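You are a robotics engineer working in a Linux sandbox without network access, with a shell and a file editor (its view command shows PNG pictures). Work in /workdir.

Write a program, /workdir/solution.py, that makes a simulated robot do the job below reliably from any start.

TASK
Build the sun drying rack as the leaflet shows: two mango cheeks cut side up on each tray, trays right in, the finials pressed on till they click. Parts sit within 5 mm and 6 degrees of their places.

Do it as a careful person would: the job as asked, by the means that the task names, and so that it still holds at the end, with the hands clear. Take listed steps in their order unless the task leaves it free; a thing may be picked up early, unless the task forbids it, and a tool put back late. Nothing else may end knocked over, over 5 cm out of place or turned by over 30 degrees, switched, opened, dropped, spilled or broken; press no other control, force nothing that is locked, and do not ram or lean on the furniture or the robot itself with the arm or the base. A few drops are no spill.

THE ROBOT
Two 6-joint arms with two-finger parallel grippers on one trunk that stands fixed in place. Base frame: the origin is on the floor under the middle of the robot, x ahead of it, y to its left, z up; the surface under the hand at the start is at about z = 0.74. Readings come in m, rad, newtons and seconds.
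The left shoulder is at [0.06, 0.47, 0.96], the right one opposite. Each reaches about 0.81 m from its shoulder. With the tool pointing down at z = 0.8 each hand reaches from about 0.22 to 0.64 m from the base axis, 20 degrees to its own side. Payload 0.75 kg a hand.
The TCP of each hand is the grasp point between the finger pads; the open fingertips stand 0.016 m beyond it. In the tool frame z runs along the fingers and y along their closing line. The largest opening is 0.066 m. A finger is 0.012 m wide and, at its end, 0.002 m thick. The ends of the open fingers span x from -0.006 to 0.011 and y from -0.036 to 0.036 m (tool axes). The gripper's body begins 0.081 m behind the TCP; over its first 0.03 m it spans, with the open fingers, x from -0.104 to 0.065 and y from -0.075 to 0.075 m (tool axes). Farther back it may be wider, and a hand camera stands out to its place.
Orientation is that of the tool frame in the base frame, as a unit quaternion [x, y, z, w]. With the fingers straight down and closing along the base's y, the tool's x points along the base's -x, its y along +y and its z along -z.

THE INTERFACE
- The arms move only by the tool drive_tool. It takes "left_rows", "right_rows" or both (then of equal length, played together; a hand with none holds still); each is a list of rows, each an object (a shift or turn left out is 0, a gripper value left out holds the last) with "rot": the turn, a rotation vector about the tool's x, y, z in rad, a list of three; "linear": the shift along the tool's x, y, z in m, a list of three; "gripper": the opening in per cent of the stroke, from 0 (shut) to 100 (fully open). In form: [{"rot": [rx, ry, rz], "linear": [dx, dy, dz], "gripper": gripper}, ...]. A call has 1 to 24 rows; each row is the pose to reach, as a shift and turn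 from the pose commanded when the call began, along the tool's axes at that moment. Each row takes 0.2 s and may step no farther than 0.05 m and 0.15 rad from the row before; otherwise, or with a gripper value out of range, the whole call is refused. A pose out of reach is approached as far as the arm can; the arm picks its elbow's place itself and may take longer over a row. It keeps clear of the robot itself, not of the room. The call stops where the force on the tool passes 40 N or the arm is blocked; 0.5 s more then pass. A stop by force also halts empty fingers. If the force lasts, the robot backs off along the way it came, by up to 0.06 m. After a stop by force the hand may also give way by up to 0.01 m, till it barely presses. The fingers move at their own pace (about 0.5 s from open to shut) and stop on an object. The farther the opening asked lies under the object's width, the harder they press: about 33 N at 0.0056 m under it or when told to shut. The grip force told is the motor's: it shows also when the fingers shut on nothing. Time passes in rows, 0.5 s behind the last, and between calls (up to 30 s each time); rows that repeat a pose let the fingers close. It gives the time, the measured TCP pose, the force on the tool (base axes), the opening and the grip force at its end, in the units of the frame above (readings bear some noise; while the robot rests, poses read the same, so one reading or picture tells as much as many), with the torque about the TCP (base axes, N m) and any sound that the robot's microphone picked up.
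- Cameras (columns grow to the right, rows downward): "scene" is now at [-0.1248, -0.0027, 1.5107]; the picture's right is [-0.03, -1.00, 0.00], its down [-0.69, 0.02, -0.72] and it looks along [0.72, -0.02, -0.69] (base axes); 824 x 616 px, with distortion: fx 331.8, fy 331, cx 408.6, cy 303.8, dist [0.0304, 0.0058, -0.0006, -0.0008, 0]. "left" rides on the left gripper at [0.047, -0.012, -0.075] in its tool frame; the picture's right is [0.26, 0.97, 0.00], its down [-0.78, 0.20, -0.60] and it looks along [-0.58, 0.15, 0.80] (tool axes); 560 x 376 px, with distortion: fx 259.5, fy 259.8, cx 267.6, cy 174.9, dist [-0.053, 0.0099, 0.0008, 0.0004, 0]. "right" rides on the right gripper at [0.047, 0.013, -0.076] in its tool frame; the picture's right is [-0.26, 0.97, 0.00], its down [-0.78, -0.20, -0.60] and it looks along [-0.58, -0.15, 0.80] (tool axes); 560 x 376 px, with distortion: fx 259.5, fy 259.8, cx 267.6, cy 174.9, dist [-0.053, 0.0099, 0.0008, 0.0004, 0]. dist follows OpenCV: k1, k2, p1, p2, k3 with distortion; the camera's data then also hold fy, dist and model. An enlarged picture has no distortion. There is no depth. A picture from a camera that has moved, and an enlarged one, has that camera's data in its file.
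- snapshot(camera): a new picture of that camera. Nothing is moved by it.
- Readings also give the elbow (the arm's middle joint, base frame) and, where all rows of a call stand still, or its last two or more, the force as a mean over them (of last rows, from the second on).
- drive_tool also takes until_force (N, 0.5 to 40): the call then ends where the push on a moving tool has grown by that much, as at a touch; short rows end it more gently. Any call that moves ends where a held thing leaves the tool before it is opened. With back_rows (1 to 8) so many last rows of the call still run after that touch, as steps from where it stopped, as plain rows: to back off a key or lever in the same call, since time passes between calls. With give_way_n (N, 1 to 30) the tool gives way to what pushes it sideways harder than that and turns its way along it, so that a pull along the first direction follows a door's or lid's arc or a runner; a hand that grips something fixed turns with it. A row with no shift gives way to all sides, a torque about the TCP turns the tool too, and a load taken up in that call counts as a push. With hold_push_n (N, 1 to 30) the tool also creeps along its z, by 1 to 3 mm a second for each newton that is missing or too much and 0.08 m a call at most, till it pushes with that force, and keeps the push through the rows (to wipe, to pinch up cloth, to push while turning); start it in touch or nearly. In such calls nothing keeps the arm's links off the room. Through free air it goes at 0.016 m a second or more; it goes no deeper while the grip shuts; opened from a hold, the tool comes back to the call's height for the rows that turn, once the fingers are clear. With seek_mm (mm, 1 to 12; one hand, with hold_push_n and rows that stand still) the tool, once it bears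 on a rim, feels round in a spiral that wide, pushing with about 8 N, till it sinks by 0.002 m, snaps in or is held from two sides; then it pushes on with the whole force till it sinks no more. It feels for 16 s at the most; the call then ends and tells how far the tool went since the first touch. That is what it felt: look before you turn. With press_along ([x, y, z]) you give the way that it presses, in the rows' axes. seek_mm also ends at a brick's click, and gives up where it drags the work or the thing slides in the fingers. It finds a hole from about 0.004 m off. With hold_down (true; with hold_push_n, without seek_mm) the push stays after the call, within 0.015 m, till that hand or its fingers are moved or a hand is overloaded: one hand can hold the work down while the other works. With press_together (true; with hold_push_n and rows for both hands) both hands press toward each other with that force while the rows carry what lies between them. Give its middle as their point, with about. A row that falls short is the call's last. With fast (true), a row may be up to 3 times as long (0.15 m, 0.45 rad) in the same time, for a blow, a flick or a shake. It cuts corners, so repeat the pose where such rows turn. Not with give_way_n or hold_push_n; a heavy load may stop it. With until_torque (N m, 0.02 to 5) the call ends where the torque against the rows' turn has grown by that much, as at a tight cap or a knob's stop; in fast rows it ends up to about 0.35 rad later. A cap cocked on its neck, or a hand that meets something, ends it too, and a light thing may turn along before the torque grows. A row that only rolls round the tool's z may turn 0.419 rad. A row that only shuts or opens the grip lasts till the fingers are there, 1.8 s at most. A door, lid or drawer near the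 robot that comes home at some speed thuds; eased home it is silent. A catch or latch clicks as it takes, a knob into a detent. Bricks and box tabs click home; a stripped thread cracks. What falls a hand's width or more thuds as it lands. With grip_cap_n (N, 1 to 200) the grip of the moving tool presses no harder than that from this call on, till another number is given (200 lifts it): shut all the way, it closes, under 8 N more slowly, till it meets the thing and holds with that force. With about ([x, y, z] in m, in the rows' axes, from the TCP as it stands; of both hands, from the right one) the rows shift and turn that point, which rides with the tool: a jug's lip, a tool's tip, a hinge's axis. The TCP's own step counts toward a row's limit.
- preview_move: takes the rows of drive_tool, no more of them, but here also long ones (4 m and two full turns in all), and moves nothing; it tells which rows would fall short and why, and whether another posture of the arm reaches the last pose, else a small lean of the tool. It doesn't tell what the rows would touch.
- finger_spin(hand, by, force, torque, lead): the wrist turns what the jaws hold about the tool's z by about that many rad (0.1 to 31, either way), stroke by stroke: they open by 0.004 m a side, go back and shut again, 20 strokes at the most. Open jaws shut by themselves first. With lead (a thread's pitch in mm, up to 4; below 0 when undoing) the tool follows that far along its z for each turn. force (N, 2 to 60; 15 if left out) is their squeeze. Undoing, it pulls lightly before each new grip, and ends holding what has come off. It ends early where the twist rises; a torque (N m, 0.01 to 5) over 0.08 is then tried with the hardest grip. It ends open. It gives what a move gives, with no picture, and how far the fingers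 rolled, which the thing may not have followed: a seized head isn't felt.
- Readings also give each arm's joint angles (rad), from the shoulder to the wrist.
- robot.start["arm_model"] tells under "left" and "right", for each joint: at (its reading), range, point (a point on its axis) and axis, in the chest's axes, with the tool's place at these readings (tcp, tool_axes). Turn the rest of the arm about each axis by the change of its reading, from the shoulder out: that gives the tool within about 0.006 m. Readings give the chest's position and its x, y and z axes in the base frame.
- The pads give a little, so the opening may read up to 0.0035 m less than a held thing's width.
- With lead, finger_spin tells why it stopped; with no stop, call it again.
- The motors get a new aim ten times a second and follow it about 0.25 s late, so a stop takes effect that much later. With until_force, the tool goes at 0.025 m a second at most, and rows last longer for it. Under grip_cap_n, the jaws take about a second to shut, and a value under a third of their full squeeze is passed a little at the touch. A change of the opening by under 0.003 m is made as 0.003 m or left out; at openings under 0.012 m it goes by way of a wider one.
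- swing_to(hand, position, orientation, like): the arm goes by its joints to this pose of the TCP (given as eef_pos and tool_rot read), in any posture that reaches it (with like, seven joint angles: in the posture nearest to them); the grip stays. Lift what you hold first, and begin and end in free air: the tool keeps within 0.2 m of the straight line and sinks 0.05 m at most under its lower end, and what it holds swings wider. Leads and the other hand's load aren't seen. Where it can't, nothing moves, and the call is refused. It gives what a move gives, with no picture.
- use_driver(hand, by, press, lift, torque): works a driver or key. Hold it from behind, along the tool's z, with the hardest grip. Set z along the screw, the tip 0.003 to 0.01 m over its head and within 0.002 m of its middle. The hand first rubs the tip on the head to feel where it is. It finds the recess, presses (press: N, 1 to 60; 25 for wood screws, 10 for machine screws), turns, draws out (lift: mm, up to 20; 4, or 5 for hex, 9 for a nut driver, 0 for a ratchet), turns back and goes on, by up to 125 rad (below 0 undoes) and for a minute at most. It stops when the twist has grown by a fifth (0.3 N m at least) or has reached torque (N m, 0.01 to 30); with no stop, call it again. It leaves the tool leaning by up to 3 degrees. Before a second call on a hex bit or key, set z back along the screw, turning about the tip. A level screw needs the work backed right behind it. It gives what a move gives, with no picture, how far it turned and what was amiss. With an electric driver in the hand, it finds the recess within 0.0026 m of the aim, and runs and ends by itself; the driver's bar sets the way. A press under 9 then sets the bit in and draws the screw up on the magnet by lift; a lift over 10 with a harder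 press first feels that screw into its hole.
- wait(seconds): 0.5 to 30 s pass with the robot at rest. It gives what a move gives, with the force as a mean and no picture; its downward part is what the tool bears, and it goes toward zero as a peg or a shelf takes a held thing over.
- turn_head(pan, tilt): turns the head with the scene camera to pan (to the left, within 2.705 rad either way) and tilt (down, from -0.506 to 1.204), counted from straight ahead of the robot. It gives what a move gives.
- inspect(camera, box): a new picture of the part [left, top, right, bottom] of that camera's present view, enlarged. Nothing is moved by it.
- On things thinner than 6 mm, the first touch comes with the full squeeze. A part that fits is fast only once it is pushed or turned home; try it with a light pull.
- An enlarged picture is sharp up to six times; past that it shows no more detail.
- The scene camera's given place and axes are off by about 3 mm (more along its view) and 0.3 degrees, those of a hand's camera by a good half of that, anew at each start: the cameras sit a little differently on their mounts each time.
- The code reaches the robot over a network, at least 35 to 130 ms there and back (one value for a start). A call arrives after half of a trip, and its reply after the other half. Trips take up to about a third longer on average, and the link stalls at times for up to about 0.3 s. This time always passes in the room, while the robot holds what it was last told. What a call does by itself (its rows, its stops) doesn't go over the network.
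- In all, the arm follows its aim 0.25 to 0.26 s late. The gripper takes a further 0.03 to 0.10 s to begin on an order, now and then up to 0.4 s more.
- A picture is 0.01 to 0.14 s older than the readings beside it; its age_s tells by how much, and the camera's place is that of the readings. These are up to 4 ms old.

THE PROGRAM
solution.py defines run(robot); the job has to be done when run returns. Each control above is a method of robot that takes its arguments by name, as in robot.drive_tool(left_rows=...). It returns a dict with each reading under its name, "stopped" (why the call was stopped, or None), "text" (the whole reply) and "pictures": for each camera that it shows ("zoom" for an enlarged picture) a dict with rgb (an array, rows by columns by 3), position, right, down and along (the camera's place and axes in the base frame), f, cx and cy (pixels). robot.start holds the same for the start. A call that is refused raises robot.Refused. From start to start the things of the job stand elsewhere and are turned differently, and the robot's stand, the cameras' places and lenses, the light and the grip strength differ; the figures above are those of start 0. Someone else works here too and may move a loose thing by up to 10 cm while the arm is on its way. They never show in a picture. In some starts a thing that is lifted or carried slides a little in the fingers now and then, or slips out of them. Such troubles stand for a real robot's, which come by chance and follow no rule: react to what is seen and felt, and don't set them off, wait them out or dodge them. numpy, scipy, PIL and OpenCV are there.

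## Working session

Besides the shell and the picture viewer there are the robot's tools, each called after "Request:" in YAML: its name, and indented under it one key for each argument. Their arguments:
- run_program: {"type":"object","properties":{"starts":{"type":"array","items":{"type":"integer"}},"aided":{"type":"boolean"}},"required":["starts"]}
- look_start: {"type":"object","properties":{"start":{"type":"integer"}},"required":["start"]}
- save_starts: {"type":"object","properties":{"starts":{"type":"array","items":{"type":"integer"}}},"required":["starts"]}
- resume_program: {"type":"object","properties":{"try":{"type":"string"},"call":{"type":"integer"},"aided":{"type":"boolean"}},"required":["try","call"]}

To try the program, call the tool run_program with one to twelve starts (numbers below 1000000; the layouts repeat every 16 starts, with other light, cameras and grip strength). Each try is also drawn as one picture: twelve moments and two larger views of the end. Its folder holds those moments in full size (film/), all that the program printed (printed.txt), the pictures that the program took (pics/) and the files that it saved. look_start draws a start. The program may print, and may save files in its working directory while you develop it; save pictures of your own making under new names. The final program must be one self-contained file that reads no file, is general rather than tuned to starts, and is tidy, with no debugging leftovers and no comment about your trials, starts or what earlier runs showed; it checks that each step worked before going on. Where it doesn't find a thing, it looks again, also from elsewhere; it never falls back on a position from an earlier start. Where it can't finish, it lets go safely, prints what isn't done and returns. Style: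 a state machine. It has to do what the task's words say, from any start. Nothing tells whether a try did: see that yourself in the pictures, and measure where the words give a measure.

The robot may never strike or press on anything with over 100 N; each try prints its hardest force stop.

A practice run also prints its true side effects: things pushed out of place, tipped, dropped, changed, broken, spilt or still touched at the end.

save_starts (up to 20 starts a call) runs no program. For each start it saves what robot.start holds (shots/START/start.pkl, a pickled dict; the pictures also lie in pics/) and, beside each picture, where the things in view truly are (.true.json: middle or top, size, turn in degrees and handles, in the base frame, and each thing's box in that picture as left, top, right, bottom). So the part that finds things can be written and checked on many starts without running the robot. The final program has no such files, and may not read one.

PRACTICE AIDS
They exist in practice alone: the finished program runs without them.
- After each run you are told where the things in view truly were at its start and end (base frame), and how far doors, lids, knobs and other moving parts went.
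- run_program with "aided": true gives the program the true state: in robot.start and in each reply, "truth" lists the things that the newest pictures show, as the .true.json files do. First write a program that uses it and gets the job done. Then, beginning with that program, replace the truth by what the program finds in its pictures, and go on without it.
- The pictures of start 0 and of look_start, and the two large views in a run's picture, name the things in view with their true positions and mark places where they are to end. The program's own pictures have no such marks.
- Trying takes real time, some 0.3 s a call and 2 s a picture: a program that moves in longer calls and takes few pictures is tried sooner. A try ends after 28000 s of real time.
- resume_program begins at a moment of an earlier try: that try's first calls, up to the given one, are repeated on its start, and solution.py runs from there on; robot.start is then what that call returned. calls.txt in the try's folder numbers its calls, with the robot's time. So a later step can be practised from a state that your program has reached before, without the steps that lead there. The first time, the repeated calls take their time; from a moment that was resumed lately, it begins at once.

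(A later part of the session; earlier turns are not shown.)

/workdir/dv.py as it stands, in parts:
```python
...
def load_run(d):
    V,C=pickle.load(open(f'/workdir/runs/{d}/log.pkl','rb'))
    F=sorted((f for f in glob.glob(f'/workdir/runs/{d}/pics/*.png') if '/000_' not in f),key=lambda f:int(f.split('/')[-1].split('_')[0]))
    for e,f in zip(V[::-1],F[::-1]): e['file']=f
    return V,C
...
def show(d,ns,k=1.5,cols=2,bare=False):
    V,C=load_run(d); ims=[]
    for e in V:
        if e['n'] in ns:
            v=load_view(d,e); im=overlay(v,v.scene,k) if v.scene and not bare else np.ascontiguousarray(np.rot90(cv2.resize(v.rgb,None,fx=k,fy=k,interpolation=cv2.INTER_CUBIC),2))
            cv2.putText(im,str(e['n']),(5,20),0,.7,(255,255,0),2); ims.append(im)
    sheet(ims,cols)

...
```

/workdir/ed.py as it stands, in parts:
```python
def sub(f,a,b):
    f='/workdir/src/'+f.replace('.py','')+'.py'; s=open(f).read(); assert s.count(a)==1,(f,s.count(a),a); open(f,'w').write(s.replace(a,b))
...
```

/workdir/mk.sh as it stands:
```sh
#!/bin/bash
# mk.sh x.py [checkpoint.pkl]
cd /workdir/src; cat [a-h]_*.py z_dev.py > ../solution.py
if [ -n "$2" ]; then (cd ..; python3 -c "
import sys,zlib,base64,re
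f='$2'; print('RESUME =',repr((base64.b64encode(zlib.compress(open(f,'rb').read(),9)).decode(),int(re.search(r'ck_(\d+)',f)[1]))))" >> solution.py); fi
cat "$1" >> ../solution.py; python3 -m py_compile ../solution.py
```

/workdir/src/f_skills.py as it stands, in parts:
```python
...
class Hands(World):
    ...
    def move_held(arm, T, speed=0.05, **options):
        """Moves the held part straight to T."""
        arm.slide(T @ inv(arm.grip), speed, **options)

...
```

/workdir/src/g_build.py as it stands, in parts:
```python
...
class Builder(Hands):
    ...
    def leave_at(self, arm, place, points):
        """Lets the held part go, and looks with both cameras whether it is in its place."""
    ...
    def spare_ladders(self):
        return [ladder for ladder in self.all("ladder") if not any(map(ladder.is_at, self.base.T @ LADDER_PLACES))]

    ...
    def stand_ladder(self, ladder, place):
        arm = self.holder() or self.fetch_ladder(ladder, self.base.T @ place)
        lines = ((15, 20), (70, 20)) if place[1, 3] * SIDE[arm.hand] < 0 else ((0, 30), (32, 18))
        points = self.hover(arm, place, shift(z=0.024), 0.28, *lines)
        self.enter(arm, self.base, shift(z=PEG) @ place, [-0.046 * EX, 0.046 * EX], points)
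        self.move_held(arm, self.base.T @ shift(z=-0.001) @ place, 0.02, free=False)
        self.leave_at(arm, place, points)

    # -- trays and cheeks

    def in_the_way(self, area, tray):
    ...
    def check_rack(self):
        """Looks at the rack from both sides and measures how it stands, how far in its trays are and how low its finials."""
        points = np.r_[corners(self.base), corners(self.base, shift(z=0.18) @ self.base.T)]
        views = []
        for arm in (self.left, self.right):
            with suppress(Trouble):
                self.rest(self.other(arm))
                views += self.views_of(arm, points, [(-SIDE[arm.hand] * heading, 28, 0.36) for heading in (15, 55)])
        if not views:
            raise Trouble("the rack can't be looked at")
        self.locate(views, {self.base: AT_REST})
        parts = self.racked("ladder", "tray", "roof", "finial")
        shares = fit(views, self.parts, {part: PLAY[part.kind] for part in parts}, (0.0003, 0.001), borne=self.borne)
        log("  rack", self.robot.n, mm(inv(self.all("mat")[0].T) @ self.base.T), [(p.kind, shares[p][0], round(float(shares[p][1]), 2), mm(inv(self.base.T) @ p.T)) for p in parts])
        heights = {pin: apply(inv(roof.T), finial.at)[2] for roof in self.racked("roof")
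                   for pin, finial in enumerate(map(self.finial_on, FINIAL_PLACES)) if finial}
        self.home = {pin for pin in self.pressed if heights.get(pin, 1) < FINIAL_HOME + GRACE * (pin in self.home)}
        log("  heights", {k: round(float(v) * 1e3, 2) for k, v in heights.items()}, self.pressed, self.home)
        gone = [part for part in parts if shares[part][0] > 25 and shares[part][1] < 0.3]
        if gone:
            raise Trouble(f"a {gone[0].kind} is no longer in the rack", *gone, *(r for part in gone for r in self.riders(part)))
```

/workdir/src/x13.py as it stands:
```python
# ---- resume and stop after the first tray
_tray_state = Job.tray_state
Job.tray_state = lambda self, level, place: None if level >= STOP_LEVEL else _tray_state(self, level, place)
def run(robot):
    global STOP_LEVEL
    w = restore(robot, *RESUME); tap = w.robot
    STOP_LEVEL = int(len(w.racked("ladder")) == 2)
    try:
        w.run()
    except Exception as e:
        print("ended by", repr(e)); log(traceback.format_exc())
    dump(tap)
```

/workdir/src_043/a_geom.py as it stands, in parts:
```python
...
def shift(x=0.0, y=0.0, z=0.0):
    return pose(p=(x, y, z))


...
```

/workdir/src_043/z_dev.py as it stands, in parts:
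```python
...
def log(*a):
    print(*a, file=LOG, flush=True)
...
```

Request:
resume_program:
  try: "runs/043_start147"
  call: 112
  aided: true

```text
start 147: the program ran to its end; ended at 435 s after 132 calls; force stops 0; side effects: none; picture: runs/044_start147/film.png
truly, at the start (base frame, m): ladder side middle [0.525, -0.207, 0.842], turned -90.0 degrees; ladder side middle [0.525, -0.272, 0.842], turned -90.0 degrees; cane tray middle [0.523, 0.118, 0.757], turned -90.0 degrees; mango cheek middle [0.313, -0.145, 0.759], turned 142.0 degrees; mango cheek middle [0.397, -0.232, 0.759], turned -5.0 degrees; cane tray middle [0.523, 0.283, 0.757], turned -90.0 degrees; mango cheek middle [0.322, -0.337, 0.759], turned 5.0 degrees; mango cheek middle [0.402, -0.368, 0.759], turned 39.0 degrees; cane tray middle [0.361, 0.283, 0.757], turned -90.0 degrees; mango cheek middle [0.322, -0.442, 0.759], turned 10.0 degrees; mango cheek middle [0.404, -0.466, 0.759], turned -9.0 degrees; net roof middle [0.525, -0.409, 0.763], turned -90.0 degrees; red finial middle [0.294, 0.138, 0.758], turned -64.0 degrees; red finial middle [0.385, 0.158, 0.758], turned -90.0 degrees; red finial middle [0.366, -0.006, 0.758], turned -99.0 degrees; red finial middle [0.409, 0.041, 0.758], turned 80.0 degrees
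truly, at the end (base frame, m): ladder side middle [0.52, -0.007, 0.85], turned -90.0 degrees; ladder side middle [0.519, -0.127, 0.85], turned 90.0 degrees; cane tray middle [0.523, 0.118, 0.757], turned -90.0 degrees; mango cheek middle [0.313, -0.145, 0.759], turned 142.0 degrees; mango cheek middle [0.397, -0.232, 0.759], turned -5.0 degrees; cane tray middle [0.523, 0.283, 0.757], turned -90.0 degrees; mango cheek middle [0.322, -0.337, 0.759], turned 5.0 degrees; mango cheek middle [0.402, -0.368, 0.759], turned 39.0 degrees; cane tray middle [0.361, 0.283, 0.757], turned -90.0 degrees; mango cheek middle [0.322, -0.442, 0.759], turned 10.0 degrees; mango cheek middle [0.404, -0.466, 0.759], turned -9.0 degrees; net roof middle [0.525, -0.409, 0.763], turned -90.0 degrees; red finial middle [0.294, 0.138, 0.758], turned -64.0 degrees; red finial middle [0.385, 0.158, 0.758], turned -90.0 degrees; red finial middle [0.366, -0.006, 0.758], turned -99.0 degrees; red finial middle [0.409, 0.041, 0.758], turned 80.0 degrees
Not done: tray 1 with its cheeks, tray 2 with its cheeks, tray 3 with its cheeks, the roof, a finial, a finial, a finial, a finial
```

```bash
cd /workdir && grep -E "checkpoint|TROUBLE|pick|closed|measure|lowered|put |recheck" runs/044_start147/log.txt | cut -c1-150 | head -24; ./mk.sh x13.py runs/043_start148/ck_0116_recover.pkl
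```

```text
== checkpoint 112 recover t 212.9 138
== checkpoint 112 check_rack t 212.9 138
== checkpoint 122 search t 231.1 151
== checkpoint 132 move t 251.3 165
pick ladder right grasp [-2.0 11.5 73.5 | 90.0 0.0 0.0]
  recheck 135 ladder 145 0.86 [-0.1 -0.1 0.2 | -0.0 0.1 0.0]
  closed 0.0152 32.0 [0.1 1.8 -0.7 | -0.2 -0.1 0.0]
  measure 141 123 0.9 moved [0.6 -0.5 0.3 | -0.5 0.1 0.2] bias [-0.5 -0.1 0.1 | -0.0 0.0 -0.1]
  lowered [-0.4 1.2 0.5 | 0.1 0.0 0.1] [-2.1, -1.6, 5.2]
  recheck 148 ladder 141 0.79 [-0.3 0.0 0.0 | -0.0 -0.0 -0.0]
  put [-0.7 0.0 0.5 | -0.0 -0.0 -0.0]
== checkpoint 148 stand_ladder t 277.1 188
pick ladder right grasp [-2.0 11.5 154.2 | 90.0 0.0 0.0]
  recheck 150 ladder 182 0.78 [-0.7 0.0 -0.2 | -0.0 -0.1 0.0]
  closed 0.0172 32.3 [1.3 0.9 -2.8 | -0.2 0.5 -0.2]
  measure 164 505 0.76 moved [-1.8 0.3 -0.3 | -0.1 0.4 0.2] bias [0.6 0.3 0.7 | 0.2 -0.2 0.3] base [-1.1 0.8 -0.0 | 0.0 -0.0 0.0]
  measure 170 352 0.77 moved [1.4 0.2 -0.1 | 0.2 -0.2 -0.1] bias [-0.2 0.4 0.4 | 0.1 -0.1 0.1]
  measure 173 340 0.77 moved [0.8 -0.0 -0.4 | 0.1 -0.1 0.0] bias [-0.7 0.6 -0.0 | -0.1 -0.1 0.1]
TROUBLE 178 the ladder is not in its place
== checkpoint 178 recover t 316.9 232
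== checkpoint 179 check_rack t 318.6 236
TROUBLE 190 a ladder is no longer in the rack
== checkpoint 190 recover t 340.0 256
== checkpoint 190 check_rack t 340.0 256
```

Request:
resume_program:
  try: "runs/043_start148"
  call: 116
  aided: true

```text
start 148: the program ran to its end; ended at 359 s after 96 calls; force stops 0; side effects: none; picture: runs/045_start148/film.png
truly, at the start (base frame, m): ladder side middle [0.525, -0.207, 0.842], turned -90.0 degrees; ladder side middle [0.525, -0.272, 0.842], turned -90.0 degrees; cane tray middle [0.523, 0.118, 0.757], turned -90.0 degrees; mango cheek middle [0.322, -0.232, 0.759], turned 0.0 degrees; mango cheek middle [0.401, -0.158, 0.759], turned 0.0 degrees; cane tray middle [0.523, 0.283, 0.757], turned -90.0 degrees; mango cheek middle [0.322, -0.337, 0.759], turned 5.0 degrees; mango cheek middle [0.397, -0.337, 0.759], turned 0.0 degrees; cane tray middle [0.361, 0.283, 0.757], turned -90.0 degrees; mango cheek middle [0.315, -0.453, 0.759], turned 100.0 degrees; mango cheek middle [0.418, -0.438, 0.759], turned 178.0 degrees; net roof middle [0.558, -0.388, 0.763], turned 99.0 degrees; red finial middle [0.309, 0.133, 0.758], turned 162.0 degrees; red finial middle [0.407, 0.184, 0.758], turned 17.0 degrees; red finial middle [0.369, 0.03, 0.758], turned 144.0 degrees; red finial middle [0.385, 0.098, 0.758], turned -90.0 degrees
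truly, at the end (base frame, m): ladder side middle [0.52, 0.004, 0.851], turned -90.0 degrees; ladder side middle [0.52, -0.127, 0.85], turned 90.0 degrees; cane tray middle [0.523, 0.118, 0.757], turned -90.0 degrees; mango cheek middle [0.322, -0.232, 0.759], turned 0.0 degrees; mango cheek middle [0.401, -0.158, 0.759], turned 0.0 degrees; cane tray middle [0.523, 0.283, 0.757], turned -90.0 degrees; mango cheek middle [0.322, -0.337, 0.759], turned 5.0 degrees; mango cheek middle [0.397, -0.337, 0.759], turned 0.0 degrees; cane tray middle [0.361, 0.283, 0.757], turned -90.0 degrees; mango cheek middle [0.315, -0.453, 0.759], turned 100.0 degrees; mango cheek middle [0.418, -0.438, 0.759], turned 178.0 degrees; net roof middle [0.558, -0.388, 0.763], turned 99.0 degrees; red finial middle [0.309, 0.133, 0.758], turned 162.0 degrees; red finial middle [0.407, 0.184, 0.758], turned 17.0 degrees; red finial middle [0.369, 0.03, 0.758], turned 144.0 degrees; red finial middle [0.385, 0.098, 0.758], turned -90.0 degrees
Not done: tray 1 with its cheeks, tray 2 with its cheeks, tray 3 with its cheeks, the roof, a finial, a finial, a finial, a finial
```

```bash
cd /workdir && sed -n '/checkpoint 148/,$p' runs/044_start147/log.txt | cut -c1-190 | grep -v fits | head -70; echo ======; grep -v fits runs/045_start148/log.txt | cut -c1-220
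```

```text
== checkpoint 148 stand_ladder t 277.1 188
pick ladder right grasp [-2.0 11.5 154.2 | 90.0 0.0 0.0]
  recheck 150 ladder 182 0.78 [-0.7 0.0 -0.2 | -0.0 -0.1 0.0]
  at grasp [1.4 1.1 -2.4 | -0.0 0.4 0.1]
  closed 0.0172 32.3 [1.3 0.9 -2.8 | -0.2 0.5 -0.2]
  measure 164 505 0.76 moved [-1.8 0.3 -0.3 | -0.1 0.4 0.2] bias [0.6 0.3 0.7 | 0.2 -0.2 0.3] base [-1.1 0.8 -0.0 | 0.0 -0.0 0.0]
  measure 170 352 0.77 moved [1.4 0.2 -0.1 | 0.2 -0.2 -0.1] bias [-0.2 0.4 0.4 | 0.1 -0.1 0.1]
  align [0.9 0.2 -0.6 | 0.2 -0.2 0.1] ['[-0.8 64.9 10.1 | -0.0 0.2 -0.1]']
  measure 173 340 0.77 moved [0.8 -0.0 -0.4 | 0.1 -0.1 0.0] bias [-0.7 0.6 -0.0 | -0.1 -0.1 0.1]
  entered [0.2 0.1 -7.4 | -0.0 -0.0 -0.2] [-7.3, -1.3, 2.6]
  confirm 178 ladder 424 0.79 [0.2 -0.3 1.4 | -5.4 -0.2 0.0]
TROUBLE 178 the ladder is not in its place
== checkpoint 178 recover t 316.9 232
   rss 140
== checkpoint 179 check_rack t 318.6 236
  rack 190 [-0.3 0.4 0.0 | 0.0 -0.0 -0.1] [('ladder', 986, 0.74, '[-0.6 64.7 10.0 | -0.1 0.1 -0.2]'), ('ladder', 1008, 0.14, '[2.1 -64.1 11.1 | 0.3 8.8 -179.3]')]
  heights {} set() set()
TROUBLE 190 a ladder is no longer in the rack
== checkpoint 190 recover t 340.0 256
   rss 140
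== checkpoint 190 check_rack t 340.0 256
  rack 200 [-0.4 0.5 0.0 | 0.0 -0.0 -0.1] [('ladder', 1044, 0.7, '[-0.7 64.6 9.9 | -0.1 0.1 -0.2]')]
  heights {} set() set()
== checkpoint 200 search t 361.1 270
  guess ladder [522.0 -132.1 759.0 | -7.2 -0.0 -0.1] 895 0.57
  guess ladder [522.1 -132.2 759.0 | -0.1 11.4 179.6] 900 0.69
  guess ladder [522.0 -131.9 759.0 | -7.2 -0.0 -0.1] 895 0.57
  guess ladder [522.0 -132.2 759.0 | -0.0 11.4 179.6] 900 0.68
  guess ladder [522.0 -131.9 759.0 | -7.2 0.0 -0.1] 895 0.57
  guess ladder [522.0 -132.1 759.1 | -0.0 11.4 179.6] 900 0.68
  guess ladder [521.9 -131.9 759.1 | -7.2 -0.0 -0.1] 893 0.57
  guess ladder [521.9 -132.1 759.1 | -0.0 11.4 179.6] 900 0.69
  guess ladder [521.9 -131.8 759.1 | -7.2 0.0 -0.1] 896 0.57
  guess ladder [521.9 -132.1 759.2 | -0.0 11.4 179.6] 900 0.69
  guess ladder [524.1 -54.1 772.1 | 19.0 -1.0 1.2] 820 0.2
  guess ladder [524.2 -60.1 768.9 | 1.2 26.3 -176.6] 720 0.22
  guess ladder [521.0 -80.5 763.6 | 10.0 0.2 1.4] 835 0.26
  guess ladder [521.7 -80.5 763.4 | 0.2 15.6 -178.0] 754 0.23
== checkpoint 210 stand_ladder t 379.8 290
pick ladder right grasp [3.6 0.0 158.0 | -0.0 -160.0 -0.0]
  recheck 213 ladder 105 0.56 [0.1 0.3 -0.0 | 0.0 -0.0 -0.1]
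  at grasp [-0.1 0.7 -1.4 | 0.0 -0.1 -0.1]
  closed 0.0132 32.0 [-0.2 0.8 -0.6 | -0.1 -0.0 -0.1]
  measure 224 563 0.79 moved [1.0 -0.4 0.3 | -0.5 -0.3 0.1] bias [0.3 -0.8 0.4 | -0.0 0.2 -0.1] base [-0.9 0.3 0.0 | 0.0 -0.0 -0.0]
  measure 230 322 0.73 moved [-0.6 -0.0 -0.5 | 0.1 0.0 0.0] bias [0.1 -0.3 -0.4 | 0.1 0.1 0.0]
  align [-2.1 0.0 1.3 | 0.1 0.3 0.0] ['[-0.4 64.7 9.9 | 0.0 0.1 -0.2]']
  measure 233 323 0.74 moved [-0.0 0.1 -0.1 | 0.1 -0.0 0.0] bias [0.1 -0.2 -0.1 | 0.1 0.1 0.0]
  align [-0.1 0.6 -0.4 | 0.2 -0.1 0.0] ['[-0.4 64.7 9.9 | -0.0 0.1 -0.2]']
  measure 236 326 0.75 moved [-0.9 -0.4 0.0 | -0.1 0.2 -0.1] bias [-0.2 -0.1 -0.5 | 0.1 0.2 -0.0]
  entered [0.7 0.5 -7.7 | -0.1 0.1 -0.1] [1.1, 1.7, 3.1]
  confirm 241 ladder 392 0.7 [0.7 0.4 -0.0 | -0.1 -0.1 -0.1]
======
== checkpoint 116 recover t 210.5 128
   rss 100
== checkpoint 116 check_rack t 210.5 128
  rack 126 [-0.8 0.4 0.0 | 0.0 -0.0 -0.1] [('ladder', 1054, 0.83, '[-0.1 64.8 10.1 | -0.1 0.0 0.0]')]
  heights {} set() set()
== checkpoint 126 search t 228.8 140
  guess ladder [562.4 -227.7 789.6 | -67.2 102.2 -84.9] 698 0.48
  guess ladder [554.3 -221.6 789.6 | 88.7 57.6 36.3] 677 0.62
  guess ladder [549.4 -214.2 779.2 | -63.4 98.2 -92.1] 870 0.46
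  guess ladder [550.3 -219.4 791.0 | 88.4 57.6 36.1] 683 0.88
== checkpoint 136 move t 247.0 152
pick ladder right grasp [-8.3 11.1 27.5 | -41.8 100.8 -100.8]
  recheck 138 ladder 132 0.91 [-0.4 -0.0 0.2 | 0.0 -0.0 0.0]
  at grasp [-0.5 -0.5 -0.2 | 0.1 -0.1 -0.1]
  closed 0.0151 28.9 [-0.6 -0.6 -0.2 | 0.1 -0.2 -0.1]
  measure 145 39 0.81 moved [-0.2 -0.6 -0.3 | -0.0 0.1 -0.1] bias [-0.1 -0.4 0.5 | 0.2 -0.1 0.1]
  lowered [-0.4 0.7 -0.7 | -0.0 -0.0 0.2] [-6.4, -10.1, 4.9]
  recheck 151 ladder 129 0.75 [0.3 0.0 0.3 | -0.0 0.2 0.0]
  put [-0.2 0.0 -0.3 | -0.0 0.2 0.0]
== checkpoint 151 stand_ladder t 273.5 184
pick ladder right grasp [-2.0 11.5 154.2 | 90.0 0.0 0.0]
  recheck 156 ladder 204 0.89 [-0.3 0.0 -1.4 | -0.0 -0.2 -0.0]
  at grasp [-0.7 -0.0 -0.8 | -0.2 -0.1 -0.1]
  closed 0.0173 28.7 [-0.4 -0.3 -0.7 | -0.1 -0.0 -0.1]
  measure 168 497 0.82 moved [-1.2 -0.9 -1.3 | 0.1 0.2 -0.3] bias [0.8 1.4 -1.1 | -0.1 -0.1 0.2] base [-0.9 0.7 0.0 | 0.0 -0.0 0.3]
  measure 174 334 0.81 moved [1.1 1.1 -0.2 | 0.0 -0.3 -0.0] bias [0.5 1.3 -0.2 | -0.1 0.0 -0.0]
  align [3.6 0.7 -1.2 | 0.0 -0.6 0.2] ['[0.1 65.0 10.1 | -2.0 0.0 -0.0]']
  measure 178 338 0.83 moved [0.6 -0.1 -0.1 | -0.1 -0.1 -0.0] bias [0.2 1.2 -0.1 | 0.0 0.0 -0.1]
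  align [0.4 0.0 0.3 | -0.2 -0.1 0.1] ['[0.0 65.0 10.1 | -2.0 0.0 -0.0]']
  measure 181 332 0.81 moved [1.0 1.8 0.3 | 0.6 -0.3 0.1] bias [0.2 0.9 0.0 | 0.2 -0.1 -0.0]
  entered [0.3 -0.6 -1.2 | -0.0 -0.4 0.1] [-11.1, -4.2, 8.0]
  measure 184 324 0.84 moved [1.0 1.0 -0.0 | 0.4 -0.3 -0.2] bias [-0.1 0.7 -0.0 | 0.1 0.1 -0.1]
  entered [0.4 -0.6 -1.1 | -0.0 -0.3 -0.2] [-0.3, -1.3, 6.2]
  measure 187 318 0.85 moved [0.8 2.4 0.3 | 0.8 -0.3 -0.1] bias [0.1 0.3 0.3 | 0.2 0.0 0.0]
  entered [0.2 -0.5 -1.1 | -0.1 -0.5 0.0] [-12.4, -5.1, 9.2]
  measure 190 330 0.87 moved [1.3 1.6 -0.1 | 0.6 -0.4 -0.1] bias [-0.2 0.6 -0.2 | -0.0 0.1 0.0]
  entered [0.3 -0.7 -0.8 | -0.2 -0.8 -0.2] [-6.7, -3.0, 8.8]
  measure 196 324 0.85 moved [-1.9 -2.5 -0.1 | -0.9 0.6 -0.3] bias [0.1 0.4 -0.1 | -0.2 0.2 -0.0]
  align [-1.4 -2.8 -1.3 | -0.7 0.6 -0.2] ['[-0.3 65.2 10.1 | -1.9 0.0 -0.2]']
  measure 202 324 0.85 moved [0.1 -0.7 -0.0 | -0.1 0.1 0.1] bias [-0.1 0.5 -0.4 | 0.1 -0.0 -0.1]
  align [-1.0 -0.2 0.7 | -0.0 0.1 0.0] ['[-0.3 65.2 10.1 | -2.0 0.0 -0.2]']
  measure 205 312 0.81 moved [-0.4 -0.0 -0.3 | -0.0 0.1 -0.1] bias [-0.2 0.6 -0.5 | -0.2 0.1 -0.0]
  entered [1.3 0.1 -8.8 | -0.1 -0.0 0.2] [-6.3, -1.7, 3.0]
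  confirm 210 ladder 408 0.81 [0.5 0.5 -0.9 | -0.2 -0.7 0.1]
```

```bash
cd /workdir && python3 -c "
from dv import *
V,C=load_run('045_start148')
print([e['n'] for e in V])
ns=[e['n'] for e in V if 150<=e['n']]
show('045_start148',[156,164,167,168,173,204,209,210],1.0,3,False)
"
```

```text
[119, 121, 124, 126, 129, 131, 134, 136, 138, 145, 151, 156, 165, 167, 168, 173, 174, 177, 178, 180, 181, 183, 184, 186, 187, 189, 190, 195, 196, 201, 202, 204, 205, 209, 210]
```

View /workdir/pics/a.png

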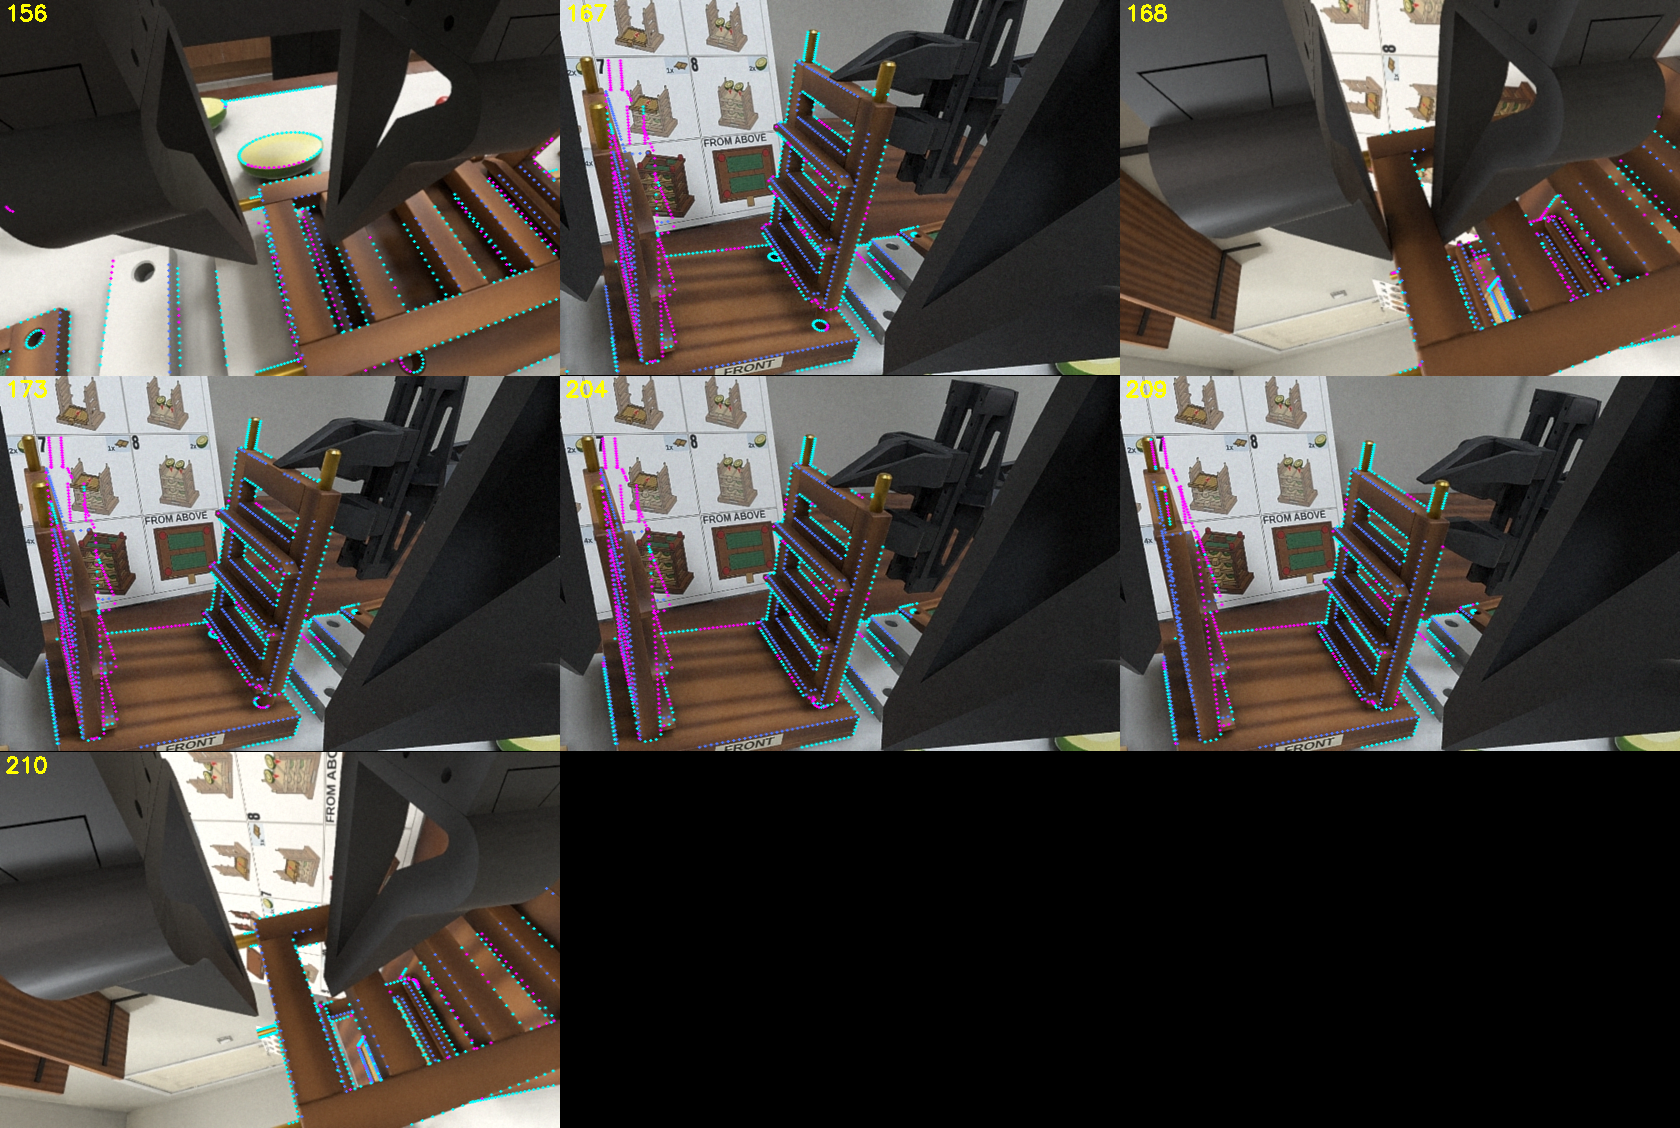

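```bash
cd /workdir && python3 - <<'EOF'
import re,glob,collections,numpy as np
S=collections.defaultdict(list)
for f in sorted(glob.glob('runs/0[34]*_start*/log.txt')):
    for l in open(f):
        if l.startswith('  rack'):
            for k,n,s,p in re.findall(r"\('(\w+)', (\d+), ([\d.]+), '\[([^\]]*)\]",l):
                S[k].append((float(s),int(n),f.split('/')[1],l.split()[1],p))
for k,v in S.items():
    a=np.array([x[0] for x in v]); print(k,len(a),np.percentile(a,[1,5,25,50,95]).round(2))
for x in sorted(S['ladder'])[:45]: print(x)
EOF
```

```text
ladder 246 [0.12 0.29 0.78 0.82 0.88]
roof 82 [0.13 0.81 0.84 0.86 0.9 ]
tray 259 [0.17 0.83 0.88 0.91 0.97]
finial 258 [0.04 0.87 0.92 0.93 0.99]
(0.09, 422, '042_start120', '816', '0.4 65.5 9.7 | -0.0 -0.1 -0.2')
(0.1, 493, '042_start128', '735', '-1.0 -64.3 13.6 | 0.1 -0.0 179.6')
(0.11, 890, '031_start51', '244', '1.3 -65.9 8.8 | 1.4 -0.2 -179.7')
(0.14, 967, '031_start54', '198', '0.8 -66.2 10.7 | -0.3 2.0 179.8')
(0.14, 1008, '044_start147', '190', '2.1 -64.1 11.1 | 0.3 8.8 -179.3')
(0.15, 426, '042_start123', '778', '1.1 -65.3 9.0 | 0.1 -1.7 -179.8')
(0.16, 466, '042_start128', '735', '0.1 64.7 9.6 | -0.0 -0.5 -0.0')
(0.18, 484, '032_start65', '193', '6.4 -16.6 31.3 | -89.9 7.0 -7.6')
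(0.18, 928, '031_start54', '198', '-2.3 64.3 10.7 | -0.1 0.5 -0.2')
(0.19, 934, '043_start141', '721', '-1.9 63.8 8.9 | 1.2 -0.6 -0.5')
(0.2, 362, '042_start123', '778', '-0.3 64.5 7.2 | 1.6 0.3 0.1')
(0.2, 381, '042_start120', '816', '-0.1 -65.6 10.2 | -0.6 0.2 179.5')
(0.28, 426, '032_start62', '361', '13.2 -75.4 31.3 | -84.8 3.5 -3.3')
(0.31, 323, '032_start63', '477', '6.2 -65.1 30.7 | -91.9 3.1 -2.7')
(0.31, 466, '032_start63', '602', '5.8 -63.9 30.9 | -89.8 2.3 -2.2')
(0.46, 402, '032_start62', '313', '11.2 -69.4 31.8 | -88.0 1.9 -2.7')
(0.47, 390, '032_start62', '337', '12.4 -71.3 31.1 | -89.5 3.5 -4.0')
(0.47, 412, '032_start62', '289', '7.6 -69.7 30.9 | -90.4 1.3 -1.7')
(0.48, 451, '032_start65', '169', '5.5 -16.6 33.9 | -88.1 7.4 -5.5')
(0.63, 482, '032_start65', '187', '5.5 -16.5 30.7 | -90.1 6.9 -6.5')
(0.66, 399, '032_start62', '264', '7.5 -70.4 30.3 | -89.9 1.0 -1.4')
(0.68, 452, '032_start62', '171', '7.7 -72.3 30.1 | -89.8 0.4 -0.9')
(0.69, 331, '030_start35', '818', '-0.1 65.6 9.3 | 0.2 -0.0 0.1')
(0.69, 361, '041_start100', '797', '0.1 -65.4 9.6 | 0.0 -0.5 -179.9')
(0.7, 918, '031_start51', '244', '-1.1 57.4 9.9 | 0.1 -0.0 -0.0')
(0.7, 1044, '044_start147', '200', '-0.7 64.6 9.9 | -0.1 0.1 -0.2')
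(0.71, 357, '033_start94', '833', '0.1 -65.8 9.6 | 0.0 -0.8 -179.9')
(0.72, 342, '032_start63', '453', '7.0 -66.7 30.1 | -90.0 3.3 -3.7')
(0.73, 337, '030_start35', '818', '-0.2 -65.4 9.5 | -0.3 -0.1 -179.6')
(0.73, 961, '041_start113', '164', '-0.5 -65.2 10.2 | 0.1 -0.0 179.9')
(0.74, 293, '042_start133', '965', '0.1 -65.3 10.0 | 0.4 -0.7 -179.7')
(0.74, 946, '041_start100', '138', '0.3 -65.0 10.0 | -0.0 -0.0 180.0')
(0.74, 986, '044_start147', '190', '-0.6 64.7 10.0 | -0.1 0.1 -0.2')
(0.75, 293, '042_start133', '991', '0.1 -65.6 10.0 | 0.3 -0.9 -179.8')
(0.75, 336, '041_start113', '856', '-0.2 -65.4 9.7 | -0.2 -0.4 -180.0')
(0.75, 338, '033_start85', '833', '0.3 65.6 10.0 | 0.2 -0.2 0.1')
(0.75, 355, '033_start87', '970', '0.2 -65.0 10.0 | 0.3 -0.4 -179.9')
(0.75, 1040, '043_start147', '202', '-0.9 64.8 10.1 | -0.1 0.1 0.0')
(0.75, 1057, '043_start147', '102', '-0.8 65.0 10.0 | -0.1 0.2 -0.0')
(0.76, 273, '042_start133', '1280', '-0.1 -65.4 9.8 | 0.1 -0.5 -179.8')
(0.76, 351, '033_start87', '952', '-0.0 -64.9 9.9 | 0.2 -0.3 -179.8')
(0.76, 351, '041_start110', '788', '0.1 -65.8 9.8 | 0.2 -0.6 -180.0')
(0.76, 356, '033_start87', '990', '0.2 -65.0 9.9 | 0.2 -0.4 -179.9')
(0.76, 370, '033_start82', '819', '-0.2 -65.3 10.0 | -0.2 0.3 179.6')
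(0.76, 953, '030_start43', '144', '0.0 -64.2 10.3 | -0.0 -0.0 179.9')
```

```bash
cd /workdir && python3 - <<'EOF'
from ed import *
sub('g_build.py','''        self.move_held(arm, self.base.T @ shift(z=-0.001) @ place, 0.02, free=False)
        self.leave_at(arm, place, points)
''','''        self.move_held(arm, self.base.T @ shift(z=-0.001) @ place, 0.02, free=False)
        self.leave_at(arm, place, points)
        if not self.spare_ladders():
            self.check_rack()
''')
sub('g_build.py','shares[part][0] > 25 and shares[part][1] < 0.3]','shares[part][0] > 25 and shares[part][1] < 0.45]')
EOF
python3 - <<'EOF'
import re,glob
for f in sorted(glob.glob('/workdir/runs/0[34]*_start*/log.txt')):
    for l in open(f):
        if l.startswith('  rack'):
            for k,n,s,p in re.findall(r"\('(\w+)', (\d+), ([\d.]+), '\[([^\]]*)\]",l):
                if k!='ladder' and .25<float(s)<.75: print(f.split('/')[3],l.split()[1],k,n,s,p)
EOF
./mk.sh x13.py runs/045_start148/ck_0151_stand_ladder.pkl
```

```text
042_start123 778 tray 196 0.38 -18.2 1.6 38.3 | -0.1 -0.1 -0.1
042_start123 778 tray 209 0.38 -18.4 0.9 84.5 | -0.1 -0.1 0.1
042_start123 788 tray 323 0.35 -17.8 2.6 38.7 | -0.1 -0.0 -0.3
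042_start123 788 tray 396 0.29 -18.0 3.3 84.2 | -0.1 -0.1 0.8
```

Request:
resume_program:
  try: "runs/045_start148"
  call: 151
  aided: true

```text
start 148: the program ran to its end; ended at 681 s after 301 calls; force stops 0; side effects: none; picture: runs/046_start148/film.png
truly, at the start (base frame, m): ladder side middle [0.525, -0.207, 0.842], turned -90.0 degrees; ladder side middle [0.525, -0.272, 0.842], turned -90.0 degrees; cane tray middle [0.523, 0.118, 0.757], turned -90.0 degrees; mango cheek middle [0.322, -0.232, 0.759], turned 0.0 degrees; mango cheek middle [0.401, -0.158, 0.759], turned 0.0 degrees; cane tray middle [0.523, 0.283, 0.757], turned -90.0 degrees; mango cheek middle [0.322, -0.337, 0.759], turned 5.0 degrees; mango cheek middle [0.397, -0.337, 0.759], turned 0.0 degrees; cane tray middle [0.361, 0.283, 0.757], turned -90.0 degrees; mango cheek middle [0.315, -0.453, 0.759], turned 100.0 degrees; mango cheek middle [0.418, -0.438, 0.759], turned 178.0 degrees; net roof middle [0.558, -0.388, 0.763], turned 99.0 degrees; red finial middle [0.309, 0.133, 0.758], turned 162.0 degrees; red finial middle [0.407, 0.184, 0.758], turned 17.0 degrees; red finial middle [0.369, 0.03, 0.758], turned 144.0 degrees; red finial middle [0.385, 0.098, 0.758], turned -90.0 degrees
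truly, at the end (base frame, m): ladder side middle [0.52, -0.007, 0.85], turned -90.0 degrees; ladder side middle [0.52, -0.127, 0.85], turned 91.0 degrees; cane tray middle [0.503, -0.066, 0.795], turned -90.0 degrees; mango cheek middle [0.519, -0.038, 0.801], turned 91.0 degrees; mango cheek middle [0.522, -0.093, 0.801], turned 91.0 degrees; cane tray middle [0.523, 0.283, 0.757], turned -90.0 degrees; mango cheek middle [0.322, -0.337, 0.759], turned 5.0 degrees; mango cheek middle [0.397, -0.337, 0.759], turned 0.0 degrees; cane tray middle [0.361, 0.283, 0.757], turned -90.0 degrees; mango cheek middle [0.315, -0.453, 0.759], turned 100.0 degrees; mango cheek middle [0.418, -0.438, 0.759], turned 178.0 degrees; net roof middle [0.558, -0.388, 0.763], turned 99.0 degrees; red finial middle [0.309, 0.133, 0.758], turned 162.0 degrees; red finial middle [0.407, 0.184, 0.758], turned 17.0 degrees; red finial middle [0.369, 0.03, 0.758], turned 144.0 degrees; red finial middle [0.385, 0.098, 0.758], turned -90.0 degrees
Not done: tray 2 with its cheeks, tray 3 with its cheeks, the roof, a finial, a finial, a finial, a finial
```

```bash
cd /workdir && grep -E "checkpoint|TROUBLE|pick|  rack|confirm" runs/046_start148/log.txt | cut -c1-200 | head -30; ./mk.sh x13.py runs/043_start141/ck_0291_bring_tray.pkl
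```

```text
== checkpoint 151 stand_ladder t 273.5 50
pick ladder right grasp [-2.0 11.5 154.2 | 90.0 0.0 0.0]
  confirm 237 ladder 409 0.83 [-0.3 0.3 -0.6 | -0.0 -0.3 -0.1]
  rack 247 [-0.3 0.8 0.0 | 0.0 -0.0 0.1] [('ladder', 970, 0.81, '[-0.1 64.2 10.9 | -7.5 0.3 -0.1]'), ('ladder', 971, 0.8, '[0.3 -64.9 9.8 | 0.4 -0.1 180.0]')]
== checkpoint 247 stand_ladder t 386.8 206
pick ladder right grasp [-50.0 -1.5 183.2 | -24.4 138.2 8.9]
  confirm 275 ladder 378 0.85 [-0.5 0.4 -0.2 | 0.1 0.2 -0.0]
  rack 285 [-0.4 0.6 0.0 | 0.0 -0.0 -0.1] [('ladder', 966, 0.82, '[-0.4 64.9 9.9 | -0.1 0.2 -0.0]'), ('ladder', 945, 0.81, '[0.3 -64.7 9.9 | -0.2 0.0 -180.0]')]
== checkpoint 285 move_aside t 440.6 258
pick cheek right grasp [-0.6 -0.0 28.2 | -179.3 -0.0 15.7]
== checkpoint 307 slide_in t 478.1 289
pick tray left grasp [-58.3 0.0 21.7 | 0.0 165.0 0.0]
pick tray right grasp [-58.3 0.0 21.7 | 0.0 165.0 0.0]
  confirm 365 tray 150 0.93 [-0.6 0.0 0.1 | -0.2 -0.1 0.4]
== checkpoint 365 draw_out t 553.5 368
pick tray right grasp [-58.3 0.0 21.7 | 0.0 165.0 0.0]
== checkpoint 382 lay_cheek t 580.6 398
pick cheek right grasp [-2.0 -0.0 28.0 | 180.0 0.0 0.0]
== checkpoint 399 lay_cheek t 606.3 419
pick cheek right grasp [-2.0 -0.0 28.0 | 180.0 0.0 0.0]
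== checkpoint 414 slide_in t 631.8 450
pick tray right grasp [-58.3 0.0 21.7 | 0.0 165.0 0.0]
  confirm 450 tray 105 0.94 [-0.8 0.5 -0.3 | -0.1 -0.0 0.1]
```

Request:
resume_program:
  try: "runs/043_start141"
  call: 291
  aided: true

```text
start 141: the program ran to its end; ended at 578 s after 98 calls; force stops 0; side effects: none; picture: runs/047_start141/film.png
truly, at the start (base frame, m): ladder side middle [0.525, -0.207, 0.842], turned -90.0 degrees; ladder side middle [0.525, -0.272, 0.842], turned -90.0 degrees; cane tray middle [0.523, 0.118, 0.757], turned -90.0 degrees; mango cheek middle [0.328, -0.162, 0.759], turned -173.0 degrees; mango cheek middle [0.414, -0.187, 0.759], turned -178.0 degrees; cane tray middle [0.56, 0.281, 0.757], turned 16.0 degrees; mango cheek middle [0.322, -0.337, 0.759], turned 5.0 degrees; mango cheek middle [0.397, -0.337, 0.759], turned 0.0 degrees; cane tray middle [0.361, 0.283, 0.757], turned -90.0 degrees; mango cheek middle [0.322, -0.442, 0.759], turned 10.0 degrees; mango cheek middle [0.409, -0.442, 0.759], turned -162.0 degrees; net roof middle [0.584, -0.391, 0.763], turned 104.0 degrees; red finial middle [0.331, 0.174, 0.758], turned 176.0 degrees; red finial middle [0.371, 0.144, 0.758], turned 149.0 degrees; red finial middle [0.311, 0.071, 0.758], turned 97.0 degrees; red finial middle [0.418, -0.002, 0.758], turned -43.0 degrees
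truly, at the end (base frame, m): ladder side middle [0.52, -0.006, 0.85], turned -90.0 degrees; ladder side middle [0.521, -0.127, 0.85], turned 90.0 degrees; cane tray middle [0.503, -0.066, 0.795], turned -90.0 degrees; mango cheek middle [0.521, -0.038, 0.801], turned -89.0 degrees; mango cheek middle [0.522, -0.092, 0.801], turned -89.0 degrees; cane tray middle [0.56, 0.281, 0.757], turned 16.0 degrees; mango cheek middle [0.322, -0.337, 0.759], turned 5.0 degrees; mango cheek middle [0.397, -0.337, 0.759], turned 0.0 degrees; cane tray middle [0.361, 0.283, 0.757], turned -90.0 degrees; mango cheek middle [0.322, -0.442, 0.759], turned 10.0 degrees; mango cheek middle [0.409, -0.442, 0.759], turned -162.0 degrees; net roof middle [0.584, -0.391, 0.763], turned 104.0 degrees; red finial middle [0.331, 0.174, 0.758], turned 176.0 degrees; red finial middle [0.306, 0.145, 0.758], turned 148.0 degrees; red finial middle [0.311, 0.071, 0.758], turned 97.0 degrees; red finial middle [0.422, 0.021, 0.758], turned -60.0 degrees
Not done: tray 2 with its cheeks, tray 3 with its cheeks, the roof, a finial, a finial, a finial, a finial
```

```bash
cd /workdir; cp -r src src_047; python3 final.py; sed -n 1,156p solution.py
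```

```text
unused in search {'score'}
undefined set()
2228 lines, widest 132
"""Builds the sun drying rack with two arms, guided by the two hand cameras."""
import re
from collections import Counter, namedtuple
from contextlib import suppress
from copy import copy
from itertools import combinations

import cv2
import numpy as np
from scipy import sparse
from scipy.linalg import block_diag
from scipy.optimize import least_squares, linprog
from scipy.spatial.transform import Rotation

# ---------------------------------------------------------------- geometry

EX, EY, EZ = np.eye(3)
inv, norm = np.linalg.inv, np.linalg.norm
rad = np.radians


def rx(a):
    c, s = np.cos(a), np.sin(a)
    return np.array([[1, 0, 0], [0, c, -s], [0, s, c]])


def ry(a):
    c, s = np.cos(a), np.sin(a)
    return np.array([[c, 0, s], [0, 1, 0], [-s, 0, c]])


def rz(a):
    c, s = np.cos(a), np.sin(a)
    return np.array([[c, -s, 0], [s, c, 0], [0, 0, 1]])


RING = np.array([rz(turn)[:, 0] for turn in rad(np.arange(0, 360, 45))])


def pose(R=np.eye(3), p=(0, 0, 0)):
    T = np.eye(4)
    T[:3, :3], T[:3, 3] = R, p
    return T


def shift(x=0.0, y=0.0, z=0.0):
    return pose(p=(x, y, z))


def planar(x, y, z, yaw=0.0):
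    return pose(rz(yaw), (x, y, z))


def apply(T, points):
    return np.asarray(points) @ T[:3, :3].T + T[:3, 3]


def twist(v):
    """The pose that shifts by v[:3] and turns by the rotation vector v[3:]."""
    return pose(cv2.Rodrigues(np.array(v[3:], float))[0], v[:3])


def untwist(T):
    return np.r_[T[:3, 3], Rotation.from_matrix(T[:3, :3]).as_rotvec()]


def adjoint(T):
    """Turns a small twist in the frame T into the same twist in T's parent frame."""
    R = T[:3, :3]
    return np.block([[R, np.cross(T[:3, 3], R.T).T], [0 * R, R]])


def between(A, B, part):
    return A @ twist(untwist(inv(A) @ B) * part)


def yaw_of(T):
    return np.arctan2(T[1, 0], T[0, 0])


def tilt_of(T):
    return np.arccos(np.clip(T[2, 2], -1, 1))


def wrap(angle, period=2 * np.pi):
    return (angle + period / 2) % period - period / 2


def fingers(yaw=0.0, lean=0.0, spin=0.0):
    """Tool orientation (degrees): straight down, leaning towards the heading yaw, rolled by spin."""
    return rz(rad(yaw)) @ ry(np.pi - rad(lean)) @ rz(rad(spin))


# ---------------------------------------------------------------- the arms' build

UPPER_ARM, ELBOW_KINK, FOREARM, HAND = 0.30594, 0.1974, 0.300, 0.1998
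SIDE = {"left": 1, "right": -1}
JOINT_LOW = np.array([-2.9, -1.7, 0.38, -2.9, -1.7, -2.95])
JOINT_HIGH = np.array([2.9, 1.15, 2.9, 2.9, 2.1, 2.95])


def shoulder(hand):
    return np.array([0.06, 0.47 * SIDE[hand], 0.96])


def chain(hand, q):
    """The tool pose, and a point on and the direction of each joint's axis."""
    base = rz(q[0])
    fore = base @ ry(q[1] + q[2])
    top = shoulder(hand)
    elbow = top + base @ ry(q[1] + ELBOW_KINK)[:, 2] * UPPER_ARM
    wrist = elbow + fore[:, 2] * FOREARM
    rolled = fore @ rz(q[3])
    R = rolled @ ry(q[4]) @ rz(q[5])
    points = np.array([top, top, elbow, wrist, wrist, wrist])
    axes = np.array([EZ, base[:, 1], base[:, 1], fore[:, 2], rolled[:, 1], R[:, 2]])
    return pose(R, wrist + R[:, 2] * HAND), points, axes


def forward(hand, q):
    return chain(hand, q)[0]


def jacobian(hand, q):
    """Shift and turn of the tool (base axes) for each joint's motion."""
    T, points, axes = chain(hand, q)
    return np.c_[np.cross(axes, T[:3, 3] - points), axes].T


def inverse(hand, T):
    """The elbow-up joint angles for a tool pose, or None where it is out of range."""
    w = T[:3, 3] - T[:3, 2] * HAND - shoulder(hand)
    cos = (w @ w - UPPER_ARM ** 2 - FOREARM ** 2) / (2 * UPPER_ARM * FOREARM)
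    if abs(cos) >= 1:
        return None
    bend, heading = np.arccos(cos), np.arctan2(w[1], w[0])
    lift = np.arctan2(np.hypot(w[0], w[1]), w[2]) - np.arctan2(FOREARM * np.sin(bend), UPPER_ARM + FOREARM * cos)
    M = (rz(heading) @ ry(lift + bend)).T @ T[:3, :3]
    q = np.array([heading, lift - ELBOW_KINK, bend + ELBOW_KINK, np.arctan2(M[1, 2], M[0, 2]),
                  np.arccos(np.clip(M[2, 2], -1, 1)), np.arctan2(M[2, 1], -M[2, 0])])
    return q if np.all((q > JOINT_LOW) & (q < JOINT_HIGH)) else None


def joints_in(reply, hand):
    j, mirror = reply[hand + "_joint angles"], -SIDE[hand]
    return np.array([mirror * j[0], j[1], j[3], mirror * j[4], j[5], mirror * j[6]])


def tool_in(reply, hand):
    return pose(Rotation.from_quat(reply[hand + "_tool_rot"]).as_matrix(), reply[hand + "_eef_pos"])


# ---------------------------------------------------------------- the kit's parts

# Colours as log(red / green) and log(green / blue), against the white mat.
WOOD, CANE, BRASS, FLESH = (0.33, 0.30), (0.18, 0.37), (0.24, 0.74), (0.015, 0.34)
```

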